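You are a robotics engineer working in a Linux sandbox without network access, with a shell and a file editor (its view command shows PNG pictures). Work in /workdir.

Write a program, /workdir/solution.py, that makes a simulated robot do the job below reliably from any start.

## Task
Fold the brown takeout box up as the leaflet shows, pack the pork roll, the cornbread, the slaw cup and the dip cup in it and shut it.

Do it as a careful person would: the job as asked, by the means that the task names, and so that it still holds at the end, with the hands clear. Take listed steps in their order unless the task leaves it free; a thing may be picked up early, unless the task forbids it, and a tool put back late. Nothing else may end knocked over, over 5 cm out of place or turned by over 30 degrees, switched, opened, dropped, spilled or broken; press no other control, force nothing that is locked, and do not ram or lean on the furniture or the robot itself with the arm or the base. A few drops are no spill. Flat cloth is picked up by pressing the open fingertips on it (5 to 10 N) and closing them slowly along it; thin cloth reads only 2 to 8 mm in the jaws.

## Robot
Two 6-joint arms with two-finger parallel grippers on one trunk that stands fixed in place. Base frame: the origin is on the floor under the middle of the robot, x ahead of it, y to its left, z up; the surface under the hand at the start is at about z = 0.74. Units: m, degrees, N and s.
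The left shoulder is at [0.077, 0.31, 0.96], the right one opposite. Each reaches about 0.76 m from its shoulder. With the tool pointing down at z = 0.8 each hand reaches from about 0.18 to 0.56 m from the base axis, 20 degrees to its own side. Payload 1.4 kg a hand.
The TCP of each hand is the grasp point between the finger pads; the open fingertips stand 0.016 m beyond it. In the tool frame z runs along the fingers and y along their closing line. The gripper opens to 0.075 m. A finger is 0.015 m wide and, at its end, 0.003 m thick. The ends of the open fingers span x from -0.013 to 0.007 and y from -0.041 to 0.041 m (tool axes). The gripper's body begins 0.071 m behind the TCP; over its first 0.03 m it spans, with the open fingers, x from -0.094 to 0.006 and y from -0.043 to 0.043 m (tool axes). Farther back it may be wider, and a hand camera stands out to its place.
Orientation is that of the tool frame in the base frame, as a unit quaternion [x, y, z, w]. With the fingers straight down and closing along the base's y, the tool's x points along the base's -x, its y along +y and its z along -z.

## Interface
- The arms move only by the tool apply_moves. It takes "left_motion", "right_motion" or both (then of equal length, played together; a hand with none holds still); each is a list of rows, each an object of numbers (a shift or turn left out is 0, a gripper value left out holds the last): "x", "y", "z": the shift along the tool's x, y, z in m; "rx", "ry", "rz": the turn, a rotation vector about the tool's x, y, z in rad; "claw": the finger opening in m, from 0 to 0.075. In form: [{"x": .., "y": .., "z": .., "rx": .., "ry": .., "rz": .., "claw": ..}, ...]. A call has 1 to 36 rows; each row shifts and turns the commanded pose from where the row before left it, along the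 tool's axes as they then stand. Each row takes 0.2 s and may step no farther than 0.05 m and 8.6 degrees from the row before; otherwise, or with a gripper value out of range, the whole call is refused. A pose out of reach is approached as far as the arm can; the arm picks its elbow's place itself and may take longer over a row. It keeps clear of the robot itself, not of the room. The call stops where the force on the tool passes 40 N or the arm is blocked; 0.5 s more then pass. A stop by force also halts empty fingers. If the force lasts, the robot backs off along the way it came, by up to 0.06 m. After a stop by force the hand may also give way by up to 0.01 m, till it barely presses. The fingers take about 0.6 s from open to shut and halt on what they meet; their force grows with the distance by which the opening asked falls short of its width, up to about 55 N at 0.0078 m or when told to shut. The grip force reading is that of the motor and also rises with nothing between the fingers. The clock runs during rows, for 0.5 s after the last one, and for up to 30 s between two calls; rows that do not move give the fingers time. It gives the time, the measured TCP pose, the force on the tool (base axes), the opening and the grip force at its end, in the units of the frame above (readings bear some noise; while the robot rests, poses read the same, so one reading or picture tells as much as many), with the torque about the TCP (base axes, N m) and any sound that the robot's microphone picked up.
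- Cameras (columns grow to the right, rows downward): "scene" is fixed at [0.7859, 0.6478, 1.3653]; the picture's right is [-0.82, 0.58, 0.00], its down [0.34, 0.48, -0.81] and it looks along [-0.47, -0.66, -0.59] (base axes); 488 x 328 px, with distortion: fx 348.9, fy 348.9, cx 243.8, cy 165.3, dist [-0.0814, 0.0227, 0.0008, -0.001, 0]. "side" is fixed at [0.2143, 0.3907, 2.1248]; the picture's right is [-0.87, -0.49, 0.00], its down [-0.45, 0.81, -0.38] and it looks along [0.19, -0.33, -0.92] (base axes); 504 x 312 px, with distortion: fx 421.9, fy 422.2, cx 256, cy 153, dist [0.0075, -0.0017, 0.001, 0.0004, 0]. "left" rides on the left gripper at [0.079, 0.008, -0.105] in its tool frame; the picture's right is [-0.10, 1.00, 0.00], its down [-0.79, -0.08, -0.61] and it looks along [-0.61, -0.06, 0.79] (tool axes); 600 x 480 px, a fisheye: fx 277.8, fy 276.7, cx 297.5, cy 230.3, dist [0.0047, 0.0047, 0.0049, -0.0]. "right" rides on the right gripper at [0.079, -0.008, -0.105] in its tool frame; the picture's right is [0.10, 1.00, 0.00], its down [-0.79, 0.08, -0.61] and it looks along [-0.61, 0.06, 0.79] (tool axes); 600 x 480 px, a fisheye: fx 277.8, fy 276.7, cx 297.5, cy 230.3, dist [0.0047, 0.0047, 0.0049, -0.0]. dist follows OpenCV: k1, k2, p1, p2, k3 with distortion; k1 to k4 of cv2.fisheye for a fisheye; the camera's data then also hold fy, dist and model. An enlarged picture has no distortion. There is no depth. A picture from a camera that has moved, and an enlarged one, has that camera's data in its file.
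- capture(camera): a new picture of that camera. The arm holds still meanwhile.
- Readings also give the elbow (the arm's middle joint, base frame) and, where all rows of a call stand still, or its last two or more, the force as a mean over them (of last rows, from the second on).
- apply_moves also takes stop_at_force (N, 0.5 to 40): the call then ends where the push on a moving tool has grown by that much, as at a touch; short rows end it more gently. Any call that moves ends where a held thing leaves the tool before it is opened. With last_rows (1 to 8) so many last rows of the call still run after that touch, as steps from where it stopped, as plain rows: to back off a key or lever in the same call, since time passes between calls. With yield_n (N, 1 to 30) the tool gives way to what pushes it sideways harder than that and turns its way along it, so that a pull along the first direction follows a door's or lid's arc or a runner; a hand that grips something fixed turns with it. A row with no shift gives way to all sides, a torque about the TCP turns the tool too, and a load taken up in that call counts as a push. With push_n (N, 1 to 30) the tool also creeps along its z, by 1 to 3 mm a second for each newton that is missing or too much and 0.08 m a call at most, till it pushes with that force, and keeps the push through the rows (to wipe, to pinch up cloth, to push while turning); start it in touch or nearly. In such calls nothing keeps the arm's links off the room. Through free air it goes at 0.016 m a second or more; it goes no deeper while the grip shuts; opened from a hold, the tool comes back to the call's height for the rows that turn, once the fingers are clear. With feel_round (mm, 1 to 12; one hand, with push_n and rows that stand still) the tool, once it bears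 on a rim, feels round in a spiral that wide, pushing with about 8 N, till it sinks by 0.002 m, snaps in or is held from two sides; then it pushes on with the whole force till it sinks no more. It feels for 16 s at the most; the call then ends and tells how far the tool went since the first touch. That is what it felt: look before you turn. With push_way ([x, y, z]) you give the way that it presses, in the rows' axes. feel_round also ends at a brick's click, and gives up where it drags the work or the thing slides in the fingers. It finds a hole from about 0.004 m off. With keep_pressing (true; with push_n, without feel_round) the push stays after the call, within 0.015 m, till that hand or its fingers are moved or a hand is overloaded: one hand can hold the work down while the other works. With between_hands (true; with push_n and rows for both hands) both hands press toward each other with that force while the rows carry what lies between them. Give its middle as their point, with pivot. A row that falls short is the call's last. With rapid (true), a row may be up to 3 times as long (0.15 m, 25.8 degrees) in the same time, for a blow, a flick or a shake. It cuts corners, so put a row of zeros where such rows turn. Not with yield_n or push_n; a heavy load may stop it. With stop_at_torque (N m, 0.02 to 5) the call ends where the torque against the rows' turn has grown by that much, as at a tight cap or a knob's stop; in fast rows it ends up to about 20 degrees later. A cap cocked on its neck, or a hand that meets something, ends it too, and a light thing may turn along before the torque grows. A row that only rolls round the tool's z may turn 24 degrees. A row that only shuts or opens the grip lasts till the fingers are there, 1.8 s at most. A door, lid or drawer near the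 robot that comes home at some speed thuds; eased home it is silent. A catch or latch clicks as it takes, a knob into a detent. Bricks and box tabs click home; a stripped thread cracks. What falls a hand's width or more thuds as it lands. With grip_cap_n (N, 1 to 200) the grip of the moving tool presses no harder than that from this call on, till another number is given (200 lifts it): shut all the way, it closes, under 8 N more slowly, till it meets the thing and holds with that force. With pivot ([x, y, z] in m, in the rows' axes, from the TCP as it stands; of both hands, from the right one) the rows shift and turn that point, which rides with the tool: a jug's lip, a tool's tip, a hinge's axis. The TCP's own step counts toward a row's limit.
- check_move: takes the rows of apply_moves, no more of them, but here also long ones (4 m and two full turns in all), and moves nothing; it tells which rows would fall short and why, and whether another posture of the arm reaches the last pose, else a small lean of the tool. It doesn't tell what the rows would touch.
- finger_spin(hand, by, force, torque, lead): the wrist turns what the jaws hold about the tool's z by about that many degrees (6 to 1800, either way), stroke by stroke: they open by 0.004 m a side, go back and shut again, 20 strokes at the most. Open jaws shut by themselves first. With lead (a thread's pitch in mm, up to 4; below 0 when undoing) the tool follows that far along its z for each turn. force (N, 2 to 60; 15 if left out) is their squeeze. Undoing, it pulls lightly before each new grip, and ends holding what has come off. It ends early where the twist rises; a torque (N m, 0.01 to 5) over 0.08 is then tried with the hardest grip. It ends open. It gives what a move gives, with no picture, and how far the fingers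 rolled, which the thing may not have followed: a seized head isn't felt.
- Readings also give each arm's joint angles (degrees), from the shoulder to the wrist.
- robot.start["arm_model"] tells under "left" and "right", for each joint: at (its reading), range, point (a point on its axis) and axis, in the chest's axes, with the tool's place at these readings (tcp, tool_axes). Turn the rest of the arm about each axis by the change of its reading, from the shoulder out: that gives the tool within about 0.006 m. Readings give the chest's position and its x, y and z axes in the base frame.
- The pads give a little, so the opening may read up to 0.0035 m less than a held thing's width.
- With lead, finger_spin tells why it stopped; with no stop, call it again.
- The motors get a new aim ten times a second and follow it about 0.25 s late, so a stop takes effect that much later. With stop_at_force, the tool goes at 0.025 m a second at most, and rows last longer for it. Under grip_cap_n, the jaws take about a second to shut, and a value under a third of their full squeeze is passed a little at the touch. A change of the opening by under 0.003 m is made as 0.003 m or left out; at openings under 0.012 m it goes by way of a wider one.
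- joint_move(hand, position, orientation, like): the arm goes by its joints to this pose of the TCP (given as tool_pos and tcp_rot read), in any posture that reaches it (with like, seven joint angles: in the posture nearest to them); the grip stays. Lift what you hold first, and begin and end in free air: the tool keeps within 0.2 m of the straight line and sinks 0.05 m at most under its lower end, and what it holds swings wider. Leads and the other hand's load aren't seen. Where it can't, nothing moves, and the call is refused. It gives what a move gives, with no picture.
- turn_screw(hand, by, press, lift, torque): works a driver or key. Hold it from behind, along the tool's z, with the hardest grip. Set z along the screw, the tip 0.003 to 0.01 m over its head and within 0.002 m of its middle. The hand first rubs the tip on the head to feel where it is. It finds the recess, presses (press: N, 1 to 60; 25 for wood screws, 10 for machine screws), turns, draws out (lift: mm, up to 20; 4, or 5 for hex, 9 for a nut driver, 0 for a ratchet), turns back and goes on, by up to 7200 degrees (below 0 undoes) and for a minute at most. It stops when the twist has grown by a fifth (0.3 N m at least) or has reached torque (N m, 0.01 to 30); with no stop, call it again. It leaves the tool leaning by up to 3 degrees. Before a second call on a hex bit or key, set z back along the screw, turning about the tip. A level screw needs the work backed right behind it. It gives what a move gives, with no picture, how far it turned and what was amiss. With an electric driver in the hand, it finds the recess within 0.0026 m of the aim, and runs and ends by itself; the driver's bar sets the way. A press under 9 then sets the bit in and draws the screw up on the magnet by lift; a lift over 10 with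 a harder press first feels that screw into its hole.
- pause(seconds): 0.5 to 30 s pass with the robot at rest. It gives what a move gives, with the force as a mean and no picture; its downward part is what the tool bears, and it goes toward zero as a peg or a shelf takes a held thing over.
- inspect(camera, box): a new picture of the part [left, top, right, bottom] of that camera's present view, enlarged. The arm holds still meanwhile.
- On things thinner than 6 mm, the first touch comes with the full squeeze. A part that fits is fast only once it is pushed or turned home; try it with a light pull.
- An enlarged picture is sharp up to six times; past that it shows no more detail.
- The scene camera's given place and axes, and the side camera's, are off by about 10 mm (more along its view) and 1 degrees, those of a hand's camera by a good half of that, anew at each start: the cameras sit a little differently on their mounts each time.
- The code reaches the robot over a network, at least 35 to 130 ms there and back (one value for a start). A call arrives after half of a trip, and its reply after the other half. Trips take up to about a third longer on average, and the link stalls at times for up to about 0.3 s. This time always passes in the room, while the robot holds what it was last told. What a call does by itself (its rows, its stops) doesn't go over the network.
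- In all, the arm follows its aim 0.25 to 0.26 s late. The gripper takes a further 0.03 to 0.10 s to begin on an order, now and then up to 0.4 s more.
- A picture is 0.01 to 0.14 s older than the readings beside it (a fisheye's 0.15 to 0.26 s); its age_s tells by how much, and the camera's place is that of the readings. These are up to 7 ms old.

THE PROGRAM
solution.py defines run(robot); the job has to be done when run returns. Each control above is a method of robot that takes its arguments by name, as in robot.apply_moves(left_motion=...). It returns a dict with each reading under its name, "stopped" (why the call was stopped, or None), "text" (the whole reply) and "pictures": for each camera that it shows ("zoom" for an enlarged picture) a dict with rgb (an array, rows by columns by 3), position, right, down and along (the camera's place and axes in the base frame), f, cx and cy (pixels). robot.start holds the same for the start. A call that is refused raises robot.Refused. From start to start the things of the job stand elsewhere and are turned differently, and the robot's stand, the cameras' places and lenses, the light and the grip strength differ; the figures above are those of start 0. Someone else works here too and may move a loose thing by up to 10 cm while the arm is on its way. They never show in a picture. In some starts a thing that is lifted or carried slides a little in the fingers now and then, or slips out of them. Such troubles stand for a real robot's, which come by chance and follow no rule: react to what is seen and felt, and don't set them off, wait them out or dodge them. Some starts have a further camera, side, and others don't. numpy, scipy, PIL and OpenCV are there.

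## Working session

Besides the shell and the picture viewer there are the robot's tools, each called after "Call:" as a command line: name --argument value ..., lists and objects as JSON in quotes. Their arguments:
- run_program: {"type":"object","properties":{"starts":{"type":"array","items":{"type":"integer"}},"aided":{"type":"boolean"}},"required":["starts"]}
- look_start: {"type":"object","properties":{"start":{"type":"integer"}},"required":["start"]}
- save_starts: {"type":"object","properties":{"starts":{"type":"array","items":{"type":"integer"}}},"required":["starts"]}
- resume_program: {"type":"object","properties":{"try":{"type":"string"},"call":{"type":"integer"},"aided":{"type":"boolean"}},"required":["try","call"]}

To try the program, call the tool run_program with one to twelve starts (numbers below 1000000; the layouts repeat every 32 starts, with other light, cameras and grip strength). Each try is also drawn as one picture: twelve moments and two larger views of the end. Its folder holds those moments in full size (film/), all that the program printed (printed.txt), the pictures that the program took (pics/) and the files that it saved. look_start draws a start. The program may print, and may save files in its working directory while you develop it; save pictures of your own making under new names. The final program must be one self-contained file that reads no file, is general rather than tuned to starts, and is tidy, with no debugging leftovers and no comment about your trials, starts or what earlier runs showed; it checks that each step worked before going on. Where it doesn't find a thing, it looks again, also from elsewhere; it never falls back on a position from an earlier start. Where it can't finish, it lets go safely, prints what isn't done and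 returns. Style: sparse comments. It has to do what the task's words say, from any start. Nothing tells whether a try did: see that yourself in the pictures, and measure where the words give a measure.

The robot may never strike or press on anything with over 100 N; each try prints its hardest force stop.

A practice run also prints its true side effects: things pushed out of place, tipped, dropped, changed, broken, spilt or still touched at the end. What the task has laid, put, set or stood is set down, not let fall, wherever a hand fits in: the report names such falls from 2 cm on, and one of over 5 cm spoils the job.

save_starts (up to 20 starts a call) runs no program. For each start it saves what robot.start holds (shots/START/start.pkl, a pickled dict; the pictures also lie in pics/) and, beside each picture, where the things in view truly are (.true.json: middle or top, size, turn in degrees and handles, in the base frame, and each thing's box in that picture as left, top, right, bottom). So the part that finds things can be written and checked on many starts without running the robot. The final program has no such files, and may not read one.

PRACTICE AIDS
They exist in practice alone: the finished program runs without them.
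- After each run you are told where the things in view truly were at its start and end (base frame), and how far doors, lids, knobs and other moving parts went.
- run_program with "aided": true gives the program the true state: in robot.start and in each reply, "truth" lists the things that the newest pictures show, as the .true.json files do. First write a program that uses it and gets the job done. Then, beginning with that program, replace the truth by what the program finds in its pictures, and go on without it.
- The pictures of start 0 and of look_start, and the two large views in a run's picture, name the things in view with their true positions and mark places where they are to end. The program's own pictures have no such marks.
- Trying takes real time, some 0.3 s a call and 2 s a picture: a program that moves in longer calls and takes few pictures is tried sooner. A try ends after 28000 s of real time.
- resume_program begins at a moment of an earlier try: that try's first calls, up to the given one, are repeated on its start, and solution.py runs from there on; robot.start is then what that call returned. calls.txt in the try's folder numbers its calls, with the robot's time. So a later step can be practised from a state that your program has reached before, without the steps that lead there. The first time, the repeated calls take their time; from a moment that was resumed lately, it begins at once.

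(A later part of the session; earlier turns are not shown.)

```bash
cd /workdir && for s in 8 18 30; do echo "#### $s"; awk '/^== top/{p=1} /^== pack/{p=0} p' runs/097_start$s/log.txt | grep -v -E "glance|fit |LOOK|straighten|left \[| wall " | sed 's/<[^>]*>//' | cut -c1-150 | head -52; done
```

```text
#### 8
== top (try 1) call 603 t 944 cpu 200 [331.2 -35.5 141.7]
== top (try 2) call 639 t 992 cpu 205 [328.3 -34.5 141.3]
 pair 0.95 top left z [-0.1 -0. -1. ] x [1. -0. -0.1] pin [-0. 60.] [0.4 -0.3 -0.9]
 pin right [-1.9 -1.8 -1.4]
 652 inner 60 2 17 err [3 6 -4] pin [0 -1]  front=62 top=6 inner=10 near=87 nfe=94 far=85 ffe=85
 653 inner 75 4 18 err [3 3 -4] pin [0 -2]  front=76 top=6 inner=10 near=87 nfe=94 far=85 ffe=88
 654 inner 90 6 19 err [3 2 -3] pin [0 -2]  front=90 top=7 inner=10 near=87 nfe=94 far=85 ffe=90
 655 inner 90 53 0 err [3 -11 -3] pin [0 -1]  front=90 top=10 inner=12 near=87 nfe=94 far=85 ffe=91
 656 inner 90 71 0 err [4 -17 -3] pin [0 0]  front=91 top=8 inner=10 near=87 nfe=94 far=84 ffe=91
 657 inner 90 90 0 err [3 -20 1] pin [0 0]  front=91 top=10 inner=11 near=87 nfe=94 far=84 ffe=91
 658 inner 90 90 17 err [2 -24 9] pin [0 0]  front=91 top=11 inner=11 near=87 nfe=94 far=84 ffe=92
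 659 inner 90 90 17 err [3 -25 1] pin [0 0]  front=91 top=12 inner=12 near=87 nfe=102 far=84 ffe=96
 660 inner 90 90 35 err [2 -29 10] pin [0 0]  front=91 top=13 inner=12 near=87 nfe=109 far=84 ffe=100
 661 inner 90 90 35 err [2 -31 2] pin [0 1]  front=91 top=14 inner=13 near=87 nfe=116 far=84 ffe=102
 662 inner 90 90 35 err [3 -31 1] pin [0 1]  front=92 top=14 inner=14 near=87 nfe=119 far=84 ffe=103
 663 inner 90 90 47 err [2 -33 9] pin [0 1]  front=92 top=16 inner=12 near=86 nfe=126 far=84 ffe=106
 664 inner 90 90 47 err [1 -34 5] pin [0 1]  front=92 top=17 inner=12 near=86 nfe=135 far=84 ffe=110
 665 inner 90 90 47 err [1 -36 2] pin [0 1]  front=92 top=17 inner=11 near=86 nfe=139 far=84 ffe=115
 666 inner 90 90 47 err [0 -36 1] pin [0 1]  front=93 top=17 inner=11 near=86 nfe=140 far=83 ffe=119
 667 inner 90 90 54 err [1 -30 -7] pin [0 1]  front=108 top=12 inner=10 near=67 nfe=154 far=66 ffe=151
 clamp 14 0.0 43.2 [3.3 -9.3 -5. ] 0  front=101 top=10 inner=13
== top (try 2) call 677 t 1043 cpu 215 [319.2 -39.2 144.1]
 try top [410. 30. 135.] cost 2.44 merit 0.92
 haul 0.99 right 1 [319.2 -39.2 144.1] [410. 30. 135.]
 !! 711 apply_moves left hand out of reach, approached as far as the arm can: row 1 (row 1: the arm can't take that pose from this posture; short by 0
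 !! 713 joint_move 
== top (try 3) call 738 t 1124 cpu 226 [413. 29.4 135.8]
 pair 0.92 top left z [-0.4 0. -0.9] x [0.9 0. -0.4] pin [-0. 60.] [0.4 -0.3 -0.9]
 pin right [-1.8 -1.2 -2.9]
 750 inner 68 10 8 err [4 6 -9] pin [0 -1]  front=72 top=6 inner=10 near=89 nfe=94 far=86 ffe=87
 751 inner 79 12 9 err [3 6 -3] pin [-1 -2]  front=84 top=6 inner=10 near=89 nfe=94 far=86 ffe=89
 752 inner 90 14 10 err [3 1 -2] pin [-1 -2]  front=90 top=7 inner=10 near=89 nfe=94 far=86 ffe=90
 753 inner 90 53 0 err [5 -13 -5] pin [-1 -2]  front=90 top=9 inner=11 near=89 nfe=94 far=86 ffe=90
 754 inner 90 71 0 err [6 -18 -2] pin [0 0]  front=91 top=10 inner=10 near=89 nfe=94 far=86 ffe=91
 755 inner 90 90 0 err [5 -20 4] pin [0 0]  front=91 top=11 inner=11 near=89 nfe=94 far=86 ffe=92
 756 inner 90 90 0 err [6 -20 4] pin [0 0]  front=91 top=11 inner=11 near=89 nfe=94 far=86 ffe=92
 757 inner 90 90 0 err [4 -21 -2] pin [0 0]  front=91 top=12 inner=12 near=89 nfe=95 far=86 ffe=94
 758 inner 90 90 17 err [3 -26 1] pin [0 0]  front=91 top=13 inner=13 near=89 nfe=96 far=86 ffe=95
 759 inner 90 90 35 err [0 -31 9] pin [0 0]  front=91 top=14 inner=14 near=89 nfe=100 far=86 ffe=98
 760 inner 90 90 35 err [0 -32 5] pin [0 0]  front=91 top=15 inner=14 near=89 nfe=107 far=86 ffe=104
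 761 inner 90 90 35 err [0 -32 2] pin [0 0]  front=91 top=16 inner=15 near=89 nfe=109 far=86 ffe=104
 762 inner 90 90 35 err [0 -33 0] pin [0 0]  front=91 top=17 inner=14 near=89 nfe=110 far=86 ffe=104
 763 inner 90 90 47 err [-2 -36 9] pin [-1 0]  front=91 top=17 inner=15 near=89 nfe=111 far=85 ffe=104
 764 inner 90 90 47 err [-3 -38 6] pin [-1 0]  front=91 top=18 inner=15 near=89 nfe=112 far=85 ffe=104
 765 inner 90 90 47 err [-4 -41 4] pin [-1 1]  front=91 top=18 inner=15 near=89 nfe=113 far=85 ffe=104
 766 inner 90 90 47 err [-5 -41 3] pin [0 1]  front=91 top=19 inner=15 near=89 nfe=114 far=85 ffe=104
 767 inner 90 90 54 err [-7 -44 9] pin [0 1]  front=91 top=20 inner=15 near=89 nfe=114 far=85 ffe=104
 768 inner 90 90 54 err [-8 -45 8] pin [0 1]  front=91 top=20 inner=15 near=89 nfe=115 far=85 ffe=104
 769 inner 90 90 54 err [-8 -45 8] pin [0 0]  front=91 top=20 inner=15 near=89 nfe=115 far=85 ffe=104
 770 inner 90 90 54 err [-8 -46 6] pin [0 0]  front=91 top=21 inner=14 near=89 nfe=115 far=85 ffe=104
 clamp 14 0.0 1.2 [-2. -18. 8.7] 0  front=91 top=14 inner=15
== top (try 3) call 780 t 1177 cpu 234 [405.1 24.8 137.5]
#### 18
== top (try 1) call 720 t 1170 cpu 278 [438. -223. -165.]
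 try top [410. -90. -180.1] cost 2.94 merit 0.94
 haul 1.00 right 1 [438. -223. -165.] [410. -90. -180.1]
== top (try 2) call 775 t 1248 cpu 286 [408.8 -88. -180.2]
 pair 0.95 top left z [0. 0. -1.] x [1. 0. 0.] pin [0. 60.] [0.1 -0.5 -0.9]
 pin right [1.9 -1.8 -1.2]
 789 inner 60 2 17 err [-1 4 1] pin [0 -1]  front=63 top=7 inner=7 near=89 nfe=90 far=87 ffe=88
 790 inner 75 4 18 err [-1 4 1] pin [0 -2]  front=78 top=7 inner=7 near=89 nfe=90 far=87 ffe=88
 791 inner 90 6 19 err [-1 2 0] pin [0 -2]  front=90 top=9 inner=8 near=89 nfe=90 far=87 ffe=90
 792 inner 90 53 0 err [0 -17 -12] pin [0 -2]  front=90 top=10 inner=9 near=89 nfe=90 far=87 ffe=90
 793 inner 90 71 0 err [1 -22 -7] pin [0 0]  front=90 top=12 inner=10 near=89 nfe=90 far=87 ffe=90
 794 inner 90 90 0 err [1 -25 -2] pin [0 0]  front=90 top=13 inner=10 near=89 nfe=90 far=87 ffe=90
 795 inner 90 90 17 err [1 -29 6] pin [0 0]  front=90 top=14 inner=11 near=89 nfe=90 far=87 ffe=90
 796 inner 90 90 17 err [1 -29 6] pin [0 0]  front=90 top=14 inner=11 near=89 nfe=91 far=87 ffe=91
 797 inner 90 90 17 err [1 -31 -1] pin [0 0]  front=91 top=15 inner=12 near=89 nfe=92 far=87 ffe=93
 798 inner 90 90 35 err [1 -34 11] pin [0 0]  front=91 top=16 inner=12 near=89 nfe=96 far=87 ffe=97
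 799 inner 90 90 35 err [0 -39 -1] pin [0 0]  front=91 top=18 inner=12 near=89 nfe=106 far=86 ffe=106
 800 inner 90 90 47 err [1 -41 9] pin [0 0]  front=91 top=18 inner=12 near=89 nfe=109 far=86 ffe=107
 801 inner 90 90 47 err [1 -42 8] pin [0 1]  front=91 top=19 inner=11 near=89 nfe=110 far=86 ffe=108
 802 inner 90 90 47 err [1 -42 7] pin [0 1]  front=91 top=20 inner=11 near=89 nfe=111 far=86 ffe=109
 803 inner 90 90 47 err [1 -43 5] pin [0 1]  front=91 top=21 inner=10 near=89 nfe=112 far=86 ffe=110
 804 inner 90 90 54 err [1 -45 12] pin [0 1]  front=91 top=22 inner=10 near=89 nfe=113 far=86 ffe=110
 805 inner 90 90 54 err [1 -45 11] pin [0 1]  front=91 top=22 inner=10 near=89 nfe=115 far=86 ffe=112
 806 inner 90 90 54 err [0 -45 11] pin [0 1]  front=91 top=22 inner=10 near=89 nfe=115 far=86 ffe=112
 807 inner 90 90 54 err [0 -44 11] pin [0 1]  front=91 top=22 inner=9 near=89 nfe=115 far=86 ffe=112
 clamp 14 0.0 41.2 [-4.5 -22. -3.6] 0  front=91 top=20 inner=15
== top (try 2) call 817 t 1297 cpu 292 [408. -94.9 -180. ]
== top (try 3) call 837 t 1326 cpu 294 [406.8 -94. -180.5]
 pair 0.95 top left z [0. 0. -1.] x [1. 0. 0.] pin [-0. 60.] [0.1 -0.5 -0.9]
 pin right [1.2 -0.8 -1.4]
 851 inner 66 7 5 err [-3 5 4] pin [0 -1]  front=66 top=10 inner=7 near=89 nfe=90 far=87 ffe=88
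 852 inner 78 9 6 err [-3 6 3] pin [0 -1]  front=79 top=10 inner=7 near=89 nfe=90 far=87 ffe=88
 853 inner 90 11 7 err [-2 6 1] pin [0 -2]  front=90 top=11 inner=7 near=89 nfe=90 far=87 ffe=90
 854 inner 90 53 0 err [0 -14 -8] pin [0 -1]  front=90 top=12 inner=7 near=89 nfe=90 far=87 ffe=91
 855 inner 90 71 0 err [7 -23 -20] pin [0 0]  front=90 top=14 inner=10 near=89 nfe=90 far=87 ffe=90
 856 inner 90 71 0 err [7 -23 -18] pin [0 0]  front=90 top=16 inner=11 near=89 nfe=90 far=87 ffe=90
 857 inner 90 71 0 err [3 -20 -8] pin [0 0]  front=90 top=15 inner=10 near=89 nfe=90 far=87 ffe=90
 858 inner 90 90 0 err [2 -23 -2] pin [0 0]  front=90 top=16 inner=10 near=89 nfe=90 far=87 ffe=90
 859 inner 90 90 17 err [2 -26 6] pin [0 1]  front=90 top=16 inner=10 near=89 nfe=90 far=87 ffe=90
 860 inner 90 90 17 err [2 -27 6] pin [0 1]  front=90 top=16 inner=10 near=89 nfe=90 far=87 ffe=90
 861 inner 90 90 17 err [2 -27 5] pin [0 0]  front=90 top=17 inner=10 near=89 nfe=90 far=87 ffe=90
 862 inner 90 90 17 err [2 -27 3] pin [0 0]  front=90 top=17 inner=10 near=89 nfe=90 far=87 ffe=90
 863 inner 90 90 35 err [1 -31 12] pin [0 0]  front=91 top=18 inner=11 near=88 nfe=95 far=86 ffe=96
 864 inner 90 90 35 err [-2 -38 -2] pin [0 1]  front=91 top=21 inner=10 near=88 nfe=101 far=86 ffe=101
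 865 inner 90 90 47 err [-2 -38 9] pin [0 1]  front=91 top=21 inner=10 near=88 nfe=102 far=86 ffe=102
 866 inner 90 90 47 err [-3 -39 7] pin [0 1]  front=91 top=21 inner=9 near=88 nfe=109 far=86 ffe=107
 867 inner 90 90 47 err [-3 -39 6] pin [0 1]  front=91 top=21 inner=9 near=88 nfe=110 far=86 ffe=107
 868 inner 90 90 47 err [-3 -39 6] pin [0 1]  front=91 top=21 inner=9 near=88 nfe=111 far=86 ffe=107
 869 inner 90 90 54 err [-2 -41 10] pin [0 1]  front=91 top=22 inner=8 near=88 nfe=114 far=86 ffe=107
 870 inner 90 90 54 err [-2 -42 8] pin [0 1]  front=91 top=22 inner=8 near=88 nfe=115 far=86 ffe=108
 871 inner 90 90 54 err [-2 -42 8] pin [0 1]  front=91 top=22 inner=8 near=88 nfe=115 far=86 ffe=108
 872 inner 90 90 54 err [-2 -42 7] pin [0 1]  front=91 top=22 inner=8 near=88 nfe=115 far=86 ffe=108
#### 30
== top (try 1) call 604 t 968 cpu 209 [421.4 -9.3 188.4]
== top (try 2) call 641 t 1020 cpu 215 [419.3 -8.5 188.2]
 pair 0.93 top left z [0. 0. -1.] x [1. -0. 0.] pin [-0. 60.] [-0. -0.3 -0.9]
 pin right [1.4 -1.6 -2.5]
 654 inner 60 2 18 err [-1 4 1] pin [1 -2]  front=63 top=5 inner=9 near=88 nfe=87 far=87 ffe=86
 655 inner 75 4 19 err [-2 2 0] pin [1 -3]  front=77 top=5 inner=9 near=88 nfe=88 far=86 ffe=88
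 656 inner 90 6 20 err [-1 1 -1] pin [1 -3]  front=90 top=8 inner=11 near=88 nfe=90 far=86 ffe=90
 657 inner 90 53 0 err [0 -17 -7] pin [1 -2]  front=90 top=8 inner=10 near=88 nfe=90 far=86 ffe=90
 658 inner 90 71 0 err [3 -24 -6] pin [0 0]  front=90 top=10 inner=13 near=88 nfe=90 far=86 ffe=90
 659 inner 90 90 0 err [2 -27 -1] pin [0 0]  front=90 top=11 inner=13 near=88 nfe=90 far=86 ffe=91
 660 inner 90 90 17 err [2 -31 7] pin [0 0]  front=90 top=12 inner=14 near=88 nfe=90 far=86 ffe=91
 661 inner 90 90 17 err [2 -32 1] pin [0 0]  front=91 top=13 inner=15 near=88 nfe=91 far=86 ffe=91
 662 inner 90 90 35 err [2 -36 12] pin [0 0]  front=91 top=14 inner=15 near=88 nfe=97 far=86 ffe=96
 663 inner 90 90 35 err [1 -41 1] pin [0 0]  front=91 top=17 inner=15 near=88 nfe=104 far=86 ffe=102
 664 inner 90 90 47 err [1 -42 11] pin [0 0]  front=91 top=17 inner=15 near=88 nfe=110 far=86 ffe=106
 665 inner 90 90 47 err [0 -45 5] pin [0 0]  front=91 top=19 inner=14 near=88 nfe=111 far=86 ffe=106
 666 inner 90 90 47 err [-1 -48 2] pin [0 0]  front=91 top=19 inner=14 near=88 nfe=112 far=86 ffe=106
 667 inner 90 90 47 err [-2 -48 1] pin [0 0]  front=91 top=20 inner=13 near=88 nfe=113 far=85 ffe=106
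 668 inner 90 90 54 err [-2 -48 10] pin [0 0]  front=91 top=20 inner=13 near=88 nfe=115 far=85 ffe=106
 669 inner 90 90 54 err [-3 -49 8] pin [0 1]  front=91 top=21 inner=12 near=87 nfe=116 far=85 ffe=106
 670 inner 90 90 54 err [-3 -49 8] pin [0 0]  front=91 top=21 inner=12 near=87 nfe=116 far=85 ffe=106
 671 inner 90 90 54 err [-3 -49 8] pin [0 1]  front=91 top=21 inner=12 near=87 nfe=116 far=85 ffe=106
 clamp 14 0.0 38.2 [-6.7 -25.5 -6.4] 0  front=91 top=20 inner=18
== top (try 2) call 681 t 1067 cpu 223 [420.3 -18.2 188.1]
== top (try 3) call 716 t 1114 cpu 228 [423.8 -17.6 188.2]
 pair 0.93 top left z [0. 0. -1.] x [1. -0. 0.] pin [-0. 60.] [0.1 -0.5 -0.9]
 pin right [-0.1 -0.7 -1.7]
 729 inner 63 11 11 err [-3 4 4] pin [0 -1]  front=63 top=9 inner=9 near=88 nfe=87 far=87 ffe=86
 730 inner 76 13 12 err [-3 4 2] pin [0 -1]  front=77 top=9 inner=9 near=88 nfe=88 far=86 ffe=88
 731 inner 90 15 13 err [-2 4 0] pin [0 -2]  front=90 top=11 inner=9 near=88 nfe=90 far=86 ffe=90
 732 inner 90 53 0 err [2 -15 -14] pin [0 -1]  front=90 top=10 inner=9 near=88 nfe=90 far=86 ffe=90
 733 inner 90 53 0 err [2 -14 -13] pin [0 -1]  front=90 top=11 inner=9 near=88 nfe=90 far=86 ffe=90
 734 inner 90 53 0 err [1 -13 -9] pin [0 -1]  front=90 top=11 inner=9 near=88 nfe=90 far=86 ffe=90
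 735 inner 90 71 0 err [2 -18 -3] pin [0 0]  front=90 top=11 inner=10 near=88 nfe=90 far=86 ffe=90
 736 inner 90 90 0 err [2 -21 3] pin [0 0]  front=90 top=12 inner=10 near=88 nfe=90 far=86 ffe=90
 737 inner 90 90 0 err [2 -21 3] pin [0 0]  front=90 top=12 inner=10 near=88 nfe=90 far=86 ffe=90
 738 inner 90 90 0 err [1 -21 3] pin [0 0]  front=90 top=13 inner=10 near=88 nfe=90 far=86 ffe=90
 739 inner 90 90 0 err [1 -22 -1] pin [0 0]  front=90 top=13 inner=11 near=88 nfe=90 far=86 ffe=90
 740 inner 90 90 17 err [1 -26 6] pin [0 0]  front=90 top=14 inner=11 near=88 nfe=90 far=86 ffe=90
 741 inner 90 90 17 err [1 -28 0] pin [-1 0]  front=90 top=16 inner=12 near=88 nfe=90 far=86 ffe=90
 742 inner 90 90 35 err [2 -31 13] pin [-1 0]  front=90 top=16 inner=12 near=88 nfe=90 far=86 ffe=91
 743 inner 90 90 35 err [-1 -35 1] pin [0 0]  front=91 top=19 inner=13 near=88 nfe=93 far=86 ffe=93
 744 inner 90 90 35 err [-1 -36 0] pin [0 0]  front=91 top=19 inner=13 near=88 nfe=95 far=86 ffe=95
 745 inner 90 90 47 err [0 -38 10] pin [-1 1]  front=91 top=19 inner=12 near=88 nfe=97 far=86 ffe=97
 746 inner 90 90 47 err [-1 -39 7] pin [0 0]  front=91 top=20 inner=12 near=88 nfe=108 far=86 ffe=105
 747 inner 90 90 47 err [-1 -40 5] pin [0 0]  front=91 top=20 inner=11 near=88 nfe=109 far=86 ffe=105
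 748 inner 90 90 47 err [-2 -40 3] pin [0 0]  front=91 top=20 inner=11 near=88 nfe=110 far=86 ffe=105
 749 inner 90 90 54 err [-2 -41 12] pin [0 0]  front=91 top=20 inner=11 near=88 nfe=111 far=85 ffe=106
 750 inner 90 90 54 err [-2 -42 8] pin [0 0]  front=91 top=20 inner=11 near=88 nfe=113 far=85 ffe=106
 751 inner 90 90 54 err [-2 -42 8] pin [0 0]  front=91 top=20 inner=11 near=88 nfe=114 far=85 ffe=106
 752 inner 90 90 54 err [-2 -42 8] pin [0 0]  front=91 top=20 inner=11 near=88 nfe=114 far=85 ffe=106
 clamp 14 0.0 21.9 [-4.1 -21.9 -3.8] 0  front=91 top=17 inner=16
```

```bash
cd /workdir && grep -A12 "^class Saddle" src_096/e_plan.py; grep -A3 "stops = (" src_096/e_plan.py; for s in 1 3 17 19; do echo "#### $s"; awk '/^== top/{p=1} /^== pack/{p=0} p' runs/096_start$s/log.txt | grep -E " inner [0-9]|clamp|push" | sed 's/<[^>]*>//; s/pin \[[^]]*\]//' | cut -c1-130 | sed -n 3,17p; done
```

```text
class Saddle(Straddle):
    """The fingers astride the upright front wall, the inner tip that far inside it and below its top."""

    def __init__(self, box, along, inside, below, width, load):
        angle = np.degrees(np.arctan2(inside, -below))
        super().__init__(box.bent({'front': 90, 'top': min(angle, 90), 'inner': max(angle - 90, 0)}), 'inner', 0.03, along, 0, 0, width)
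        O, M = self.box.hinge('front')
        self.P, self.rounds = O + M @ vec(span('front') - below, along, inside), 4
        self.away = M @ vec(sind(min(angle, 80)), 0, -cosd(min(angle, 80))) if angle < 120 else UP
        self.force = -self.away * load

    def tips(self, Rs):
        return self.P + UP * lowest(Rs)[..., None] + self.outward(Rs)
    stops = (18, -13, 45, 9), (21, -7, 42, 10), (23, 0, 38, 11), (27, 8, 38, 11), (30, 21, 37, 9), (28, 33, 34, 6)
    stops = [stop for stop in stops[:-1] if np.degrees(np.arctan2(stop[0], -stop[1])) > top + inner + 8] + [stops[-1]]
    return FrontSweep(box, along, stages, [Saddle(box, along, inside / 1000, below / 1000, width / 1000, load) for inside, below, width, load in stops])

#### 1
 752 inner 90 6 27 err [2 0 -3]   front=90 top=20 inner=6 near=87 nfe=91 far=88 ffe=90
 753 inner 90 54 0 err [0 -1 0]   front=90 top=40 inner=13 near=87 nfe=91 far=88 ffe=90
 754 inner 90 72 0 err [1 -2 1]   front=90 top=56 inner=14 near=87 nfe=92 far=88 ffe=90
 755 inner 90 90 0 err [1 -2 -4]   front=90 top=89 inner=14 near=89 nfe=93 far=89 ffe=90
 756 inner 90 90 17 err [-1 1 0]   front=90 top=96 inner=14 near=90 nfe=92 far=90 ffe=90
 757 inner 90 90 35 err [0 -1 3]   front=90 top=98 inner=26 near=90 nfe=92 far=90 ffe=90
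 758 inner 90 90 35 err [-1 2 -3]   front=90 top=98 inner=31 near=90 nfe=92 far=90 ffe=90
 760 inner 90 90 50 err [-2 1 1]   front=90 top=98 inner=42 near=90 nfe=90 far=90 ffe=90
 clamp 25.9 2.0 [-2.1 4.5 -1. ]  front=90 top=98 inner=54
 clamp 21.5 10.0 [-2. 2.6 -1.1]  front=90 top=97 inner=61
 clamp 19.8 29.2 [-1.9 2.3 -0.9]  front=89 top=95 inner=66
 clamp 19.7 29.4 [-1.8 2.3 -0.9]  front=89 top=94 inner=67
 clamp 19.599999999999998 28.9 [-1.8 2.3 -0.9]  front=89 top=94 inner=68
 clamp 18.8 30.6 [0.1 1.1 3.8]  front=89 top=88 inner=74
 clamp 18.5 31.2 [-0.4 0.6 6.6]  front=90 top=84 inner=80
#### 3
 709 inner 90 18 15 err [4 -1 -5]   front=90 top=14 inner=12 near=84 nfe=91 far=89 ffe=90
 710 inner 90 54 0 err [5 -4 -2]   front=91 top=28 inner=21 near=84 nfe=96 far=89 ffe=100
 711 inner 90 72 0 err [5 -8 2]   front=91 top=27 inner=20 near=84 nfe=96 far=89 ffe=102
 712 inner 90 72 0 err [5 -5 0]   front=91 top=35 inner=22 near=84 nfe=99 far=89 ffe=107
 713 inner 90 90 0 err [5 -5 1]   front=91 top=62 inner=23 near=84 nfe=99 far=89 ffe=108
 714 inner 90 90 17 err [4 -7 8]   front=91 top=63 inner=24 near=84 nfe=99 far=89 ffe=108
 715 inner 90 90 17 err [5 -7 7]   front=91 top=65 inner=25 near=85 nfe=99 far=89 ffe=108
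 716 inner 90 90 17 err [5 -6 6]   front=91 top=66 inner=25 near=85 nfe=99 far=89 ffe=107
 717 inner 90 90 17 err [5 -6 5]   front=91 top=68 inner=24 near=86 nfe=99 far=89 ffe=105
 718 inner 90 90 35 err [8 -12 11]   front=91 top=71 inner=24 near=86 nfe=99 far=89 ffe=102
 719 inner 90 90 35 err [8 -11 10]   front=91 top=74 inner=24 near=87 nfe=99 far=89 ffe=101
 783 inner 64 27 28 err [6 3 -7]   front=65 top=43 inner=13 near=84 nfe=89 far=88 ffe=90
 784 inner 77 29 29 err [6 4 -6]   front=80 top=44 inner=13 near=84 nfe=89 far=88 ffe=90
 785 inner 90 31 30 err [6 1 -5]   front=90 top=48 inner=13 near=84 nfe=93 far=88 ffe=90
 786 inner 90 72 0 err [7 1 -7]   front=90 top=73 inner=18 near=86 nfe=98 far=88 ffe=90
#### 17
 778 inner 90 6 25 err [0 3 1]   front=90 top=4 inner=22 near=90 nfe=90 far=80 ffe=91
 779 inner 90 54 0 err [1 1 -1]   front=91 top=19 inner=42 near=90 nfe=108 far=80 ffe=95
 780 inner 90 72 0 err [2 -3 2]   front=91 top=21 inner=43 near=90 nfe=109 far=80 ffe=95
 781 inner 90 72 0 err [2 1 -4]   front=91 top=40 inner=44 near=90 nfe=109 far=81 ffe=96
 782 inner 90 90 0 err [3 -2 1]   front=91 top=46 inner=44 near=90 nfe=107 far=82 ffe=97
 783 inner 90 90 17 err [3 -5 8]   front=91 top=49 inner=44 near=90 nfe=110 far=83 ffe=97
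 784 inner 90 90 17 err [3 -5 7]   front=91 top=52 inner=44 near=90 nfe=110 far=83 ffe=98
 785 inner 90 90 17 err [3 -5 5]   front=91 top=52 inner=48 near=90 nfe=109 far=84 ffe=97
 786 inner 90 90 17 err [1 9 -23]   front=90 top=64 inner=73 near=90 nfe=92 far=87 ffe=93
 787 inner 90 90 35 err [4 -5 -32]   front=88 top=74 inner=81 near=90 nfe=90 far=88 ffe=89
 788 inner 90 90 35 err [7 -2 -21]   front=88 top=70 inner=81 near=90 nfe=90 far=88 ffe=89
 789 inner 90 90 35 err [7 -1 -21]   front=87 top=66 inner=80 near=90 nfe=90 far=88 ffe=89
 790 inner 90 90 35 err [7 -2 -21]   front=88 top=65 inner=84 near=90 nfe=90 far=88 ffe=89
 791 inner 90 90 50 err [4 -3 -11]   front=88 top=65 inner=88 near=90 nfe=90 far=88 ffe=89
 792 inner 90 90 50 err [4 -3 -11]   front=88 top=65 inner=88 near=90 nfe=90 far=88 ffe=89
#### 19
 694 inner 90 6 26 err [-1 5 1]   front=90 top=10 inner=16 near=86 nfe=90 far=78 ffe=91
 695 inner 90 54 0 err [2 2 -1]   front=92 top=26 inner=31 near=86 nfe=115 far=78 ffe=96
 696 inner 90 72 0 err [2 -2 3]   front=92 top=27 inner=33 near=86 nfe=115 far=78 ffe=96
 697 inner 90 72 0 err [2 -1 2]   front=92 top=28 inner=36 near=86 nfe=116 far=78 ffe=96
 698 inner 90 90 0 err [2 -4 6]   front=92 top=28 inner=46 near=86 nfe=115 far=78 ffe=96
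 699 inner 90 90 0 err [2 -3 3]   front=91 top=25 inner=64 near=86 nfe=111 far=79 ffe=95
 700 inner 90 90 0 err [0 -4 3]   front=91 top=28 inner=64 near=86 nfe=110 far=80 ffe=96
 701 inner 90 90 0 err [2 -3 2]   front=91 top=30 inner=64 near=86 nfe=110 far=80 ffe=96
 702 inner 90 90 17 err [3 -7 5]   front=91 top=32 inner=64 near=86 nfe=110 far=81 ffe=96
 703 inner 90 90 17 err [1 -8 4]   front=91 top=34 inner=67 near=86 nfe=109 far=81 ffe=96
 704 inner 90 90 17 err [-3 14 -17]   front=91 top=28 inner=100 near=88 nfe=96 far=83 ffe=92
 705 inner 90 90 17 err [-4 11 -19]   front=91 top=30 inner=104 near=88 nfe=94 far=84 ffe=92
 707 inner 90 90 35 err [-3 3 -9]   front=89 top=31 inner=110 near=87 nfe=90 far=85 ffe=89
 708 inner 90 90 35 err [1 1 -9]   front=89 top=30 inner=112 near=87 nfe=90 far=85 ffe=90
 709 inner 90 90 35 err [3 -1 -7]   front=89 top=30 inner=113 near=87 nfe=90 far=85 ffe=90
```

```bash
cd /workdir && for s in 14 26 4; do echo "#### $s"; awk '/^== top/{p=1} /^== pack/{p=0} p' runs/097_start$s/log.txt | grep -v -E "glance|fit |straighten|left \[| wall " | sed 's/<[^>]*>//; s/pin \[[^]]*\]//' | cut -c1-150 | head -34; done; echo "#### 11";  awk '/^== top/{p=1} p' runs/097_start11/log.txt | cut -c1-170 | head -30
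```

```text
#### 14
== top (try 1) call 542 t 835 cpu 162 [327.4 -50.4 143. ]
 LOOK 563 True err [-1.1 -0.3 0.4] front=46/46 inner=24/24 near=90/? nbe=84/82 nfe=91/88 far=81/? fbe=90/91 ffe=80/? 
 LOOK 582 True err [-1.2 0.4 -0.3] front=46/45 inner=24/24 near=90/? nbe=84/82 nfe=91/88 far=90/? fbe=90/91 ffe=80/? 
== top (try 2) call 582 t 891 cpu 168 [326.2 -50.1 143.7]
 pair 0.97 top left z [-0.1 -0. -1. ] x [1. 0. -0.1]  [0.4 -0.3 -0.9]
 pin right [2.2 -3.9 -1.1]
 597 inner 59 2 25 err [2 2 -3]   front=59 top=13 inner=12 near=90 nfe=88 far=89 ffe=88
 598 inner 75 4 26 err [1 2 -4]   front=76 top=13 inner=12 near=90 nfe=89 far=89 ffe=89
 599 inner 90 6 27 err [1 2 -2]   front=90 top=16 inner=12 near=90 nfe=90 far=89 ffe=90
 600 inner 90 53 0 err [2 -6 0]   front=90 top=25 inner=18 near=90 nfe=90 far=89 ffe=90
 601 inner 90 71 0 err [2 -15 1]   front=90 top=22 inner=15 near=90 nfe=90 far=89 ffe=90
 602 inner 90 90 0 err [3 -21 5]   front=90 top=18 inner=12 near=90 nfe=90 far=89 ffe=90
 603 inner 90 90 0 err [3 -21 4]   front=90 top=18 inner=12 near=90 nfe=90 far=89 ffe=90
 604 inner 90 90 0 err [3 -21 4]   front=90 top=18 inner=12 near=90 nfe=90 far=89 ffe=90
 605 inner 90 90 0 err [3 -21 3]   front=90 top=18 inner=12 near=90 nfe=90 far=89 ffe=90
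 606 inner 90 90 17 err [3 -25 11]   front=90 top=19 inner=12 near=90 nfe=90 far=89 ffe=90
 607 inner 90 90 17 err [3 -24 10]   front=90 top=20 inner=12 near=90 nfe=90 far=89 ffe=90
 608 inner 90 90 17 err [3 -24 9]   front=90 top=20 inner=12 near=90 nfe=90 far=89 ffe=90
 609 inner 90 90 17 err [5 -25 5]   front=90 top=20 inner=12 near=90 nfe=90 far=89 ffe=90
 610 inner 90 90 35 err [6 -28 17]   front=90 top=21 inner=12 near=90 nfe=90 far=89 ffe=90
 611 inner 90 90 35 err [6 -28 17]   front=90 top=21 inner=12 near=90 nfe=90 far=89 ffe=90
 612 inner 90 90 35 err [6 -28 17]   front=90 top=21 inner=12 near=90 nfe=90 far=89 ffe=90
 613 inner 90 90 35 err [6 -28 17]   front=90 top=21 inner=12 near=90 nfe=90 far=89 ffe=90
 614 inner 90 90 47 err [5 -28 29]   front=90 top=22 inner=12 near=90 nfe=90 far=89 ffe=90
PRINT Trouble at the step "top": the inner panel is stuck
 LOOK 623 True err [-1.1 -0.4 -0.3] front=51/? inner=26/24 near=90/89 nbe=84/82 nfe=91/88 far=89/89 fbe=90/90 ffe=80/? 
 FOOD 627 cornbread err [-0.7 -0.2 -0.4] 0.81 281 
 FOOD 627 slaw cup err [0.1 -0.4 0. ] 0.74 177 
 FOOD 627 dip cup err [-0.1 -0.5 0. ] 0.95 144 
 FOOD 627 pork roll err [-1.4 0. 0.6] 0.72 274 
== top (try 2) call 627 t 946 cpu 178 [297.4 -86. 144.7]
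 try top [430. 50. 143.3] cost 2.43 merit 0.93
 haul 0.99 right 1 [297.4 -86. 144.7] [430. 50. 143.3]
 LOOK 646 True err [-0.5 0.3 0.5] front=51/? top=13/? inner=12/11 near=90/89 nbe=84/? nfe=91/88 far=88/88 fbe=90/90 ffe=80/? 
#### 26
== top (try 1) call 664 t 972 cpu 192 [364.6 -97.4 -188.8]
 LOOK 684 True err [2. 1. -0.5] front=47/47 inner=18/18 near=91/? nbe=90/90 nfe=87/? far=77/? fbe=86/86 ffe=85/? 
 LOOK 704 True err [1.9 0.7 -0.6] front=47/47 inner=18/18 near=91/? nbe=90/90 nfe=87/? far=87/? fbe=86/86 ffe=85/? 
== top (try 2) call 704 t 1038 cpu 198 [362.1 -93.6 -188. ]
 pair 0.96 top left z [-0.5 -0. -0.8] x [0.8 0. -0.5]  [0. -0.3 -0.9]
 pin right [-0.1 -5.4 -2.8]
 719 inner 60 2 19 err [0 6 3]   front=60 top=2 inner=17 near=90 nfe=88 far=86 ffe=86
 720 inner 75 4 20 err [0 2 3]   front=73 top=2 inner=17 near=90 nfe=89 far=86 ffe=87
 721 inner 90 6 21 err [-1 6 1]   front=90 top=3 inner=18 near=90 nfe=90 far=86 ffe=90
 722 inner 90 53 0 err [5 -13 -6]   front=90 top=3 inner=17 near=90 nfe=90 far=86 ffe=90
 723 inner 90 71 0 err [6 -17 0]   front=90 top=4 inner=18 near=90 nfe=90 far=86 ffe=90
 724 inner 90 90 0 err [12 -28 -18]   front=91 top=9 inner=22 near=90 nfe=92 far=86 ffe=92
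 725 inner 90 90 0 err [15 -27 -14]   front=90 top=7 inner=24 near=90 nfe=91 far=86 ffe=91
 726 inner 90 90 0 err [15 -27 -15]   front=90 top=7 inner=23 near=90 nfe=91 far=86 ffe=91
 727 inner 90 90 0 err [15 -27 -15]   front=90 top=7 inner=23 near=90 nfe=91 far=86 ffe=91
 728 inner 90 90 17 err [15 -30 -7]   front=90 top=7 inner=23 near=90 nfe=91 far=86 ffe=91
 729 inner 90 90 35 err [14 -35 4]   front=91 top=9 inner=22 near=90 nfe=91 far=86 ffe=91
 730 inner 90 90 35 err [13 -36 3]   front=91 top=9 inner=22 near=90 nfe=93 far=86 ffe=92
 731 inner 90 90 35 err [13 -36 2]   front=91 top=9 inner=22 near=90 nfe=96 far=85 ffe=94
 732 inner 90 90 35 err [13 -37 1]   front=91 top=9 inner=22 near=90 nfe=98 far=85 ffe=96
 733 inner 90 90 47 err [10 -40 9]   front=91 top=11 inner=22 near=90 nfe=107 far=85 ffe=101
 734 inner 90 90 47 err [9 -40 7]   front=91 top=11 inner=22 near=90 nfe=112 far=85 ffe=104
 735 inner 90 90 47 err [8 -43 3]   front=91 top=13 inner=21 near=90 nfe=114 far=85 ffe=104
 736 inner 90 90 47 err [8 -43 2]   front=91 top=13 inner=21 near=90 nfe=114 far=85 ffe=104
 737 inner 90 90 54 err [7 -45 10]   front=91 top=14 inner=21 near=90 nfe=116 far=85 ffe=105
 738 inner 90 90 54 err [7 -46 8]   front=92 top=14 inner=21 near=90 nfe=117 far=85 ffe=105
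 739 inner 90 90 54 err [5 -49 3]   front=92 top=15 inner=21 near=90 nfe=117 far=84 ffe=105
 740 inner 90 90 54 err [5 -49 3]   front=92 top=16 inner=21 near=90 nfe=117 far=84 ffe=105
 clamp 14 0.0 31.6 [-1.3 -21.4 -2.2] 0  front=91 top=12 inner=28
 LOOK 750 True err [1.2 0.8 -0.3] front=51/? inner=22/19 near=90/? nbe=90/90 nfe=90/87 far=85/? fbe=86/86 ffe=90/? 
== top (try 2) call 750 t 1093 cpu 206 [356.4 -103.5 -185.7]
 LOOK 769 True err [1.1 0.5 -0.4] front=50/? top=11/? inner=11/8 near=90/? nbe=90/90 nfe=90/87 far=87/? fbe=86/86 ffe=90/? 
== top (try 3) call 769 t 1128 cpu 209 [352.3 -103.8 -185.8]
 pair 0.96 top left z [-0.5 0. -0.8] x [0.8 -0. -0.5]  [0. -0.3 -0.9]
#### 4
== top (try 1) call 669 t 982 cpu 219 [320.6 -43.1 142.8]
 try top [410. 50. 142.8] cost 2.45 merit 0.92
 haul 1.00 left 1 [320.6 -43.1 142.8] [410. 50. 142.8]
 LOOK 689 True err [0.5 1.8 -0.6] front=45/45 inner=24/22 near=81/81 nbe=89/? nfe=94/90 far=78/? fbe=89/88 ffe=89/? 
 LOOK 709 True err [0.2 2.4 -0.2] front=45/45 inner=24/22 near=88/88 nbe=89/? nfe=94/90 far=78/? fbe=89/88 ffe=89/? 
 LOOK 728 True err [1.3 2.4 0.2] front=45/44 inner=24/22 near=88/88 nbe=89/? nfe=94/90 far=86/? fbe=89/88 ffe=89/? 
== top (try 2) call 728 t 1058 cpu 229 [412.4 52.9 143.5]
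 pair 0.92 top left z [-0.3 -0. -1. ] x [1. -0. -0.3]  [0.4 -0.3 -0.9]
 pin right [-2.2 -3.1 -2.6]
 743 inner 58 2 25 err [4 5 -4]   front=61 top=15 inner=7 near=88 nfe=90 far=85 ffe=88
 744 inner 74 4 26 err [4 4 -4]   front=78 top=15 inner=7 near=88 nfe=90 far=85 ffe=88
 745 inner 90 6 27 err [3 1 -4]   front=90 top=18 inner=8 near=88 nfe=90 far=85 ffe=91
 746 inner 90 53 0 err [5 -6 -2]   front=90 top=30 inner=13 near=88 nfe=91 far=85 ffe=91
 747 inner 90 71 0 err [5 -11 2]   front=90 top=29 inner=12 near=88 nfe=91 far=85 ffe=91
 748 inner 90 90 0 err [5 -11 6]   front=91 top=38 inner=14 near=88 nfe=94 far=85 ffe=93
 749 inner 90 90 0 err [5 -7 -3]   front=91 top=78 inner=14 near=88 nfe=96 far=87 ffe=98
 750 inner 90 90 17 err [5 -11 5]   front=91 top=80 inner=14 near=88 nfe=96 far=88 ffe=98
 751 inner 90 90 17 err [5 -11 4]   front=91 top=81 inner=14 near=88 nfe=96 far=88 ffe=98
 752 inner 90 90 17 err [5 -10 3]   front=91 top=82 inner=14 near=88 nfe=96 far=88 ffe=98
 753 inner 90 90 17 err [5 -10 3]   front=91 top=83 inner=14 near=88 nfe=96 far=89 ffe=98
 754 inner 90 90 35 err [5 -14 15]   front=91 top=84 inner=14 near=89 nfe=96 far=89 ffe=98
 755 inner 90 90 35 err [6 -13 12]   front=91 top=86 inner=14 near=89 nfe=96 far=90 ffe=98
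 756 inner 90 90 35 err [5 -14 8]   front=91 top=98 inner=18 near=91 nfe=94 far=92 ffe=94
 !! 757 apply_moves stopped in row 2 (left hand): the force on the tool passed its limit at 40 N (the readings are from after the stop); the commanded
PRINT Trouble at the step "top": the left arm was held up (stopped in row 2 (left hand): the force on the tool passed its limit at 40 N (the readings 
 !! 760 joint_move 
 !! 762 joint_move 
 LOOK 768 True err [-1. -0.3 -0.4] front=53/51 inner=75/76 near=90/90 nbe=89/87 nfe=94/89 far=84/85 fbe=89/87 ffe=89/? 
 FOOD 772 cornbread err [-0.2 -0.8 1.5] 0.81 291 
 FOOD 772 slaw cup err [-0. -0.3 0. ] 0.86 286 
 FOOD 772 dip cup err [-1. -0.3 0. ] 0.86 245 
 FOOD 772 pork roll err [-0.8 0.4 -0.8] 0.88 362 
== top (try 2) call 772 t 1103 cpu 237 [392. 37.1 143.8]
 LOOK 792 True err [0.1 0.4 -0. ] front=52/? top=38/? inner=38/38 near=90/? nbe=89/87 nfe=94/89 far=85/85 fbe=89/87 ffe=89/? 
#### 11
== top (try 1) call 808 t 1140 cpu 215 [326. -92.5 145.2]
 try top [370. -30. 135.1] cost 2.52 merit 0.95
 haul 1.00 right 1 [326. -92.5 145.2] [370. -30. 135.1]
 glance right 115 0.95 112 [-0.7 -0.2 0.9]
 wall far 2.4 20.4 <319 -93 145> front=45 top=11 inner=6 near=82 nbe=88 nfe=89 far=88 fbe=88 ffe=91
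 left [-2.1 7. 2.5] <361 -29 135 t1> front=45 top=10 inner=6 near=82 nbe=88 nfe=89 far=87 fbe=88 ffe=91
 fit 0.93 673
 LOOK 829 True err [-0.2 -0.2 0. ] front=46/44 inner=15/16 near=82/82 nbe=88/? nfe=92/89 far=87/87 fbe=88/88 ffe=91/? 
 straighten 1.00 near
 glance right 67 0.89 72 [-0.5 1. 0. ]
 off by [4. 9.7 25.5] [1. 2. -1.9 0.8 -2. 1. ] [1. 1. -1. -1. -1. 1.]
PRINT Trouble at the step "top": something is in the way of the right hand
 fit 0.93 693
 LOOK 844 True err [-0.4 -0.6 0. ] front=45/? inner=16/? near=82/82 nbe=88/88 nfe=92/89 far=87/87 fbe=88/88 ffe=91/? 
 FOOD 848 slaw cup err [-2.9 1.5 0. ] 0.74 205 
 FOOD 848 dip cup err [-2.6 0.9 0. ] 0.83 222 
 FOOD 848 pork roll err None None WRONG 
 FOOD 848 cornbread err [-2. 0.5 0.5] 0.59 219 
== top (try 2) call 848 t 1189 cpu 227 [362.5 -26.2 135.4]
 straighten 1.00 near
 glance right 66 0.89 72 [-0.6 0.2 0.2]
 off by [4.8 11.2 26. ] [1. 2. -2. 0.4 -2. 0.9] [1. 1. -1. 1. -1. 1.]
PRINT Trouble at the step "top": something is in the way of the right hand
 fit 0.93 692
 LOOK 862 True err [-0.6 -0.4 0.1] front=46/? inner=15/? near=82/82 nbe=88/88 nfe=92/89 far=87/87 fbe=88/88 ffe=91/? 
 FOOD 866 slaw cup err [-2.8 1.2 0. ] 0.75 206 
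 FOOD 866 dip cup err [-2.8 0.6 0. ] 0.86 216 
 FOOD 866 pork roll err None None WRONG 
 FOOD 866 cornbread err [-2.2 -0.4 -1. ] 0.60 216 
== top (try 3) call 866 t 1210 cpu 235 [362.4 -25.9 135.4]
```

```bash
cd /workdir && awk '/^== top \(try 3\)/{p=1} p' runs/097_start4/log.txt | grep -v -E "glance|fit |straighten|left \[| wall |FOOD" | sed 's/<[^>]*>//; s/pin \[[^]]*\]//' | cut -c1-170 | head -60; echo; grep -B12 -A3 "something is in the way" runs/097_start14/log.txt | cut -c1-200 | sed -n 1,32p
```

```text
== top (try 3) call 792 t 1130 cpu 240 [389.2 39.8 144.2]
 pair 0.94 top left z [-0.1 0. -1. ] x [1. 0. -0.1]  [0.4 -0.3 -0.9]
 pin right [0.1 -3.1 -2. ]
 803 front 63 err [2 6 -3]   front=62
 804 front 77 err [2 4 -2]   front=74
 805 front 90 err [1 3 -1]   front=85
 806 inner 90 -9 0 err [3 1 -5]   front=84 top=53 inner=22 near=90 nfe=89 far=85 ffe=89
 807 inner 90 45 0 err [3 -7 -6]   front=85 top=53 inner=22 near=90 nfe=89 far=85 ffe=89
 808 inner 90 90 0 err [3 -16 1]   front=90 top=59 inner=22 near=90 nfe=91 far=86 ffe=94
 809 inner 90 90 17 err [3 -19 8]   front=91 top=66 inner=22 near=90 nfe=94 far=86 ffe=95
 810 inner 90 90 17 err [3 -19 7]   front=91 top=66 inner=22 near=90 nfe=94 far=86 ffe=95
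 811 inner 90 90 17 err [3 -18 6]   front=91 top=67 inner=22 near=90 nfe=94 far=86 ffe=95
 812 inner 90 90 17 err [3 -18 5]   front=91 top=68 inner=22 near=90 nfe=94 far=86 ffe=96
 813 inner 90 90 35 err [3 -19 16]   front=91 top=74 inner=22 near=90 nfe=94 far=87 ffe=96
 814 inner 90 90 35 err [5 -19 14]   front=91 top=76 inner=22 near=90 nfe=94 far=87 ffe=96
 815 inner 90 90 35 err [5 -19 11]   front=91 top=77 inner=22 near=90 nfe=94 far=88 ffe=96
 816 inner 90 90 35 err [5 -19 13]   front=91 top=79 inner=22 near=90 nfe=95 far=88 ffe=96
 817 inner 90 90 47 err [4 -20 23]   front=91 top=81 inner=22 near=90 nfe=95 far=88 ffe=96
 818 inner 90 90 47 err [5 -20 22]   front=91 top=82 inner=22 near=90 nfe=95 far=88 ffe=95
 819 inner 90 90 47 err [4 -20 23]   front=91 top=83 inner=22 near=90 nfe=95 far=89 ffe=95
 820 inner 90 90 47 err [4 -20 23]   front=91 top=86 inner=22 near=90 nfe=95 far=89 ffe=94
 821 inner 90 90 54 err [6 -20 31]   front=91 top=87 inner=22 near=89 nfe=95 far=89 ffe=94
PRINT Trouble at the step "top": the inner panel is stuck
 LOOK 830 True err [0.2 1. -0. ] front=58/52 inner=73/77 near=89/89 nbe=89/? nfe=94/91 far=85/? fbe=89/87 ffe=89/? 
== top (try 3) call 834 t 1176 cpu 247 [389.2 39.4 144.2]
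 try top [430. 70. 144.2] cost 2.63 merit 0.92
 haul 1.00 left 1 [389.2 39.4 144.2] [430. 70. 144.2]
 LOOK 852 True err [1.1 -0.5 -0.4] front=54/52 top=36/? inner=40/40 near=89/89 nbe=89/? nfe=94/91 far=85/? fbe=89/87 ffe=89/? 
 LOOK 868 True err [-0.7 -0.8 0.1] front=53/52 top=36/? inner=42/40 near=89/89 nbe=89/? nfe=94/91 far=85/85 fbe=89/87 ffe=89/? 
== top (try 4) call 868 t 1223 cpu 252 [422.3 70.7 144.3]
 pair 0.92 top left z [-0.3 -0. -1. ] x [1. 0. -0.3]  [0.4 -0.3 -0.9]
 pin right [-0.1 -3.3 -2.4]
 882 front 64 err [1 2 -3]   front=60
 883 front 77 err [1 3 -2]   front=76
 884 front 90 err [1 4 -1]   front=88
 885 inner 90 -9 0 err [2 0 -7]   front=87 top=54 inner=22 near=89 nfe=91 far=85 ffe=89
 886 inner 90 45 0 err [3 -7 -9]   front=90 top=54 inner=22 near=89 nfe=91 far=85 ffe=93
 887 inner 90 90 0 err [4 -21 -1]   front=90 top=53 inner=22 near=89 nfe=91 far=86 ffe=93
 888 inner 90 90 17 err [3 -24 6]   front=91 top=53 inner=22 near=89 nfe=93 far=86 ffe=94
 889 inner 90 90 17 err [3 -24 5]   front=91 top=53 inner=22 near=89 nfe=95 far=86 ffe=94
 890 inner 90 90 17 err [3 -24 5]   front=91 top=53 inner=22 near=89 nfe=95 far=86 ffe=94
 891 inner 90 90 17 err [3 -23 4]   front=91 top=53 inner=22 near=89 nfe=95 far=86 ffe=94
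 892 inner 90 90 35 err [4 -25 16]   front=91 top=53 inner=22 near=89 nfe=96 far=86 ffe=94
 893 inner 90 90 35 err [5 -25 13]   front=91 top=53 inner=22 near=89 nfe=96 far=86 ffe=94
 894 inner 90 90 35 err [7 -24 8]   front=91 top=53 inner=22 near=89 nfe=96 far=86 ffe=94
 895 inner 90 90 35 err [5 -26 9]   front=91 top=53 inner=22 near=89 nfe=96 far=86 ffe=94
 896 inner 90 90 47 err [6 -26 19]   front=91 top=53 inner=22 near=89 nfe=96 far=86 ffe=94
 897 inner 90 90 47 err [5 -26 20]   front=91 top=53 inner=22 near=89 nfe=96 far=86 ffe=94
 898 inner 90 90 47 err [6 -26 19]   front=91 top=53 inner=22 near=89 nfe=96 far=86 ffe=94
 899 inner 90 90 47 err [6 -26 20]   front=91 top=53 inner=22 near=89 nfe=96 far=86 ffe=94
 !! 900 apply_moves stopped in row 2 (left hand): the arm was blocked (hand on something outside); the commanded pose is now the measured one
PRINT Trouble at the step "top": the left arm was held up (stopped in row 2 (left hand): the arm was blocked (hand on something outside); the commanded pose is now the me
 !! 903 joint_move 
 !! 905 joint_move 
 LOOK 911 True err [-1.4 -0.8 0.1] front=52/48 inner=75/76 near=89/89 nbe=89/87 nfe=94/91 far=84/85 fbe=89/87 ffe=89/? 
== top (try 4) call 915 t 1268 cpu 259 [387.6 32.6 147.3]
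 try top [370. 10. 134.7] cost 2.72 merit 0.95
 haul 1.00 left 1 [387.6 32.6 147.3] [370. 10. 134.7]
 LOOK 934 True err [-0.7 -1.3 -0.5] front=50/? top=38/? inner=37/38 near=89/89 nbe=89/87 nfe=94/91 far=85/85 fbe=89/87 ffe=89/88 
 LOOK 954 True err [-1. -1.3 -0.2] front=50/? top=38/? inner=37/38 near=89/89 nbe=89/87 nfe=94/91 far=85/85 fbe=89/87 ffe=89/? 

PRINT Trouble at the step "top": the inner panel is stuck
 fit 0.97 803
 LOOK 746 True err [1.7 2.5 0.3] front=53/? inner=24/24 near=89/? nbe=84/82 nfe=91/88 far=89/88 fbe=90/90 ffe=80/? 
 FOOD 750 cornbread err [-0.7 -0.1 -0.3] 0.80 283 
 FOOD 750 slaw cup err [-0.4 -0.3 0. ] 0.80 167 
 FOOD 750 dip cup err [0. -0.6 0. ] 0.93 209 
 FOOD 750 pork roll err [-0.7 -0.3 0.9] 0.72 358 
== top (try 4) call 750 t 1107 cpu 210 [404.1 10. 144.3]
 try top [430. 50. 143.3] cost 2.42 merit 0.93
 haul 1.00 left 1 [404.1 10. 144.3] [430. 50. 143.3]
 glance left 99 0.94 101 [2.8 1.2 -0. ]
 off by [14.4 8.2 45.6] [-2. 2. 2. -2. -2. -1.] [-1. 1. 1. -1. -1. -1.]
PRINT Trouble at the step "top": something is in the way of the left hand
 fit 0.97 704
 LOOK 763 True err [1.9 3.2 0.3] front=53/? inner=23/? near=89/? nbe=84/82 nfe=91/88 far=89/88 fbe=90/90 ffe=80/88 
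 FOOD 767 cornbread err [-0.7 -0.1 -0.3] 0.81 225 
 FOOD 767 slaw cup err [-0.4 -0.3 0. ] 0.81 145 
 FOOD 767 dip cup err [-0.6 -0.8 0. ] 0.90 180 
 FOOD 767 pork roll err [-1.2 -0.1 1.3] 0.72 279 
== top (try 4) call 767 t 1133 cpu 220 [404.4 10.7 144.3]
 try top [430. 50. 143.3] cost 2.42 merit 0.93
 haul 1.00 left 1 [404.4 10.7 144.3] [430. 50. 143.3]
 glance left 100 0.93 105 [2.5 1.4 0.5]
 off by [15.5 7.4 46.8] [-2. 2. 2. -2. -2. -0.9] [-1. 1. 1. -1. -1. -1.]
PRINT Trouble at the step "top": something is in the way of the left hand
 fit 0.97 704
 LOOK 780 True err [1.9 3.4 0.3] front=53/? inner=23/? near=89/? nbe=84/82 nfe=91/88 far=89/88 fbe=90/90 ffe=80/88 
 FOOD 784 cornbread err [-0.6 -0.1 0.2] 0.81 226 
 FOOD 784 slaw cup err [-0.4 -0.3 0. ] 0.82 146 
 FOOD 784 dip cup err [-0.3 -0.9 0. ] 0.91 180 
 FOOD 784 pork roll err [-1. -0.3 0.6] 0.71 282 
== top (try 4) call 784 t 1153 cpu 229 [404.4 10.9 144.3]
```

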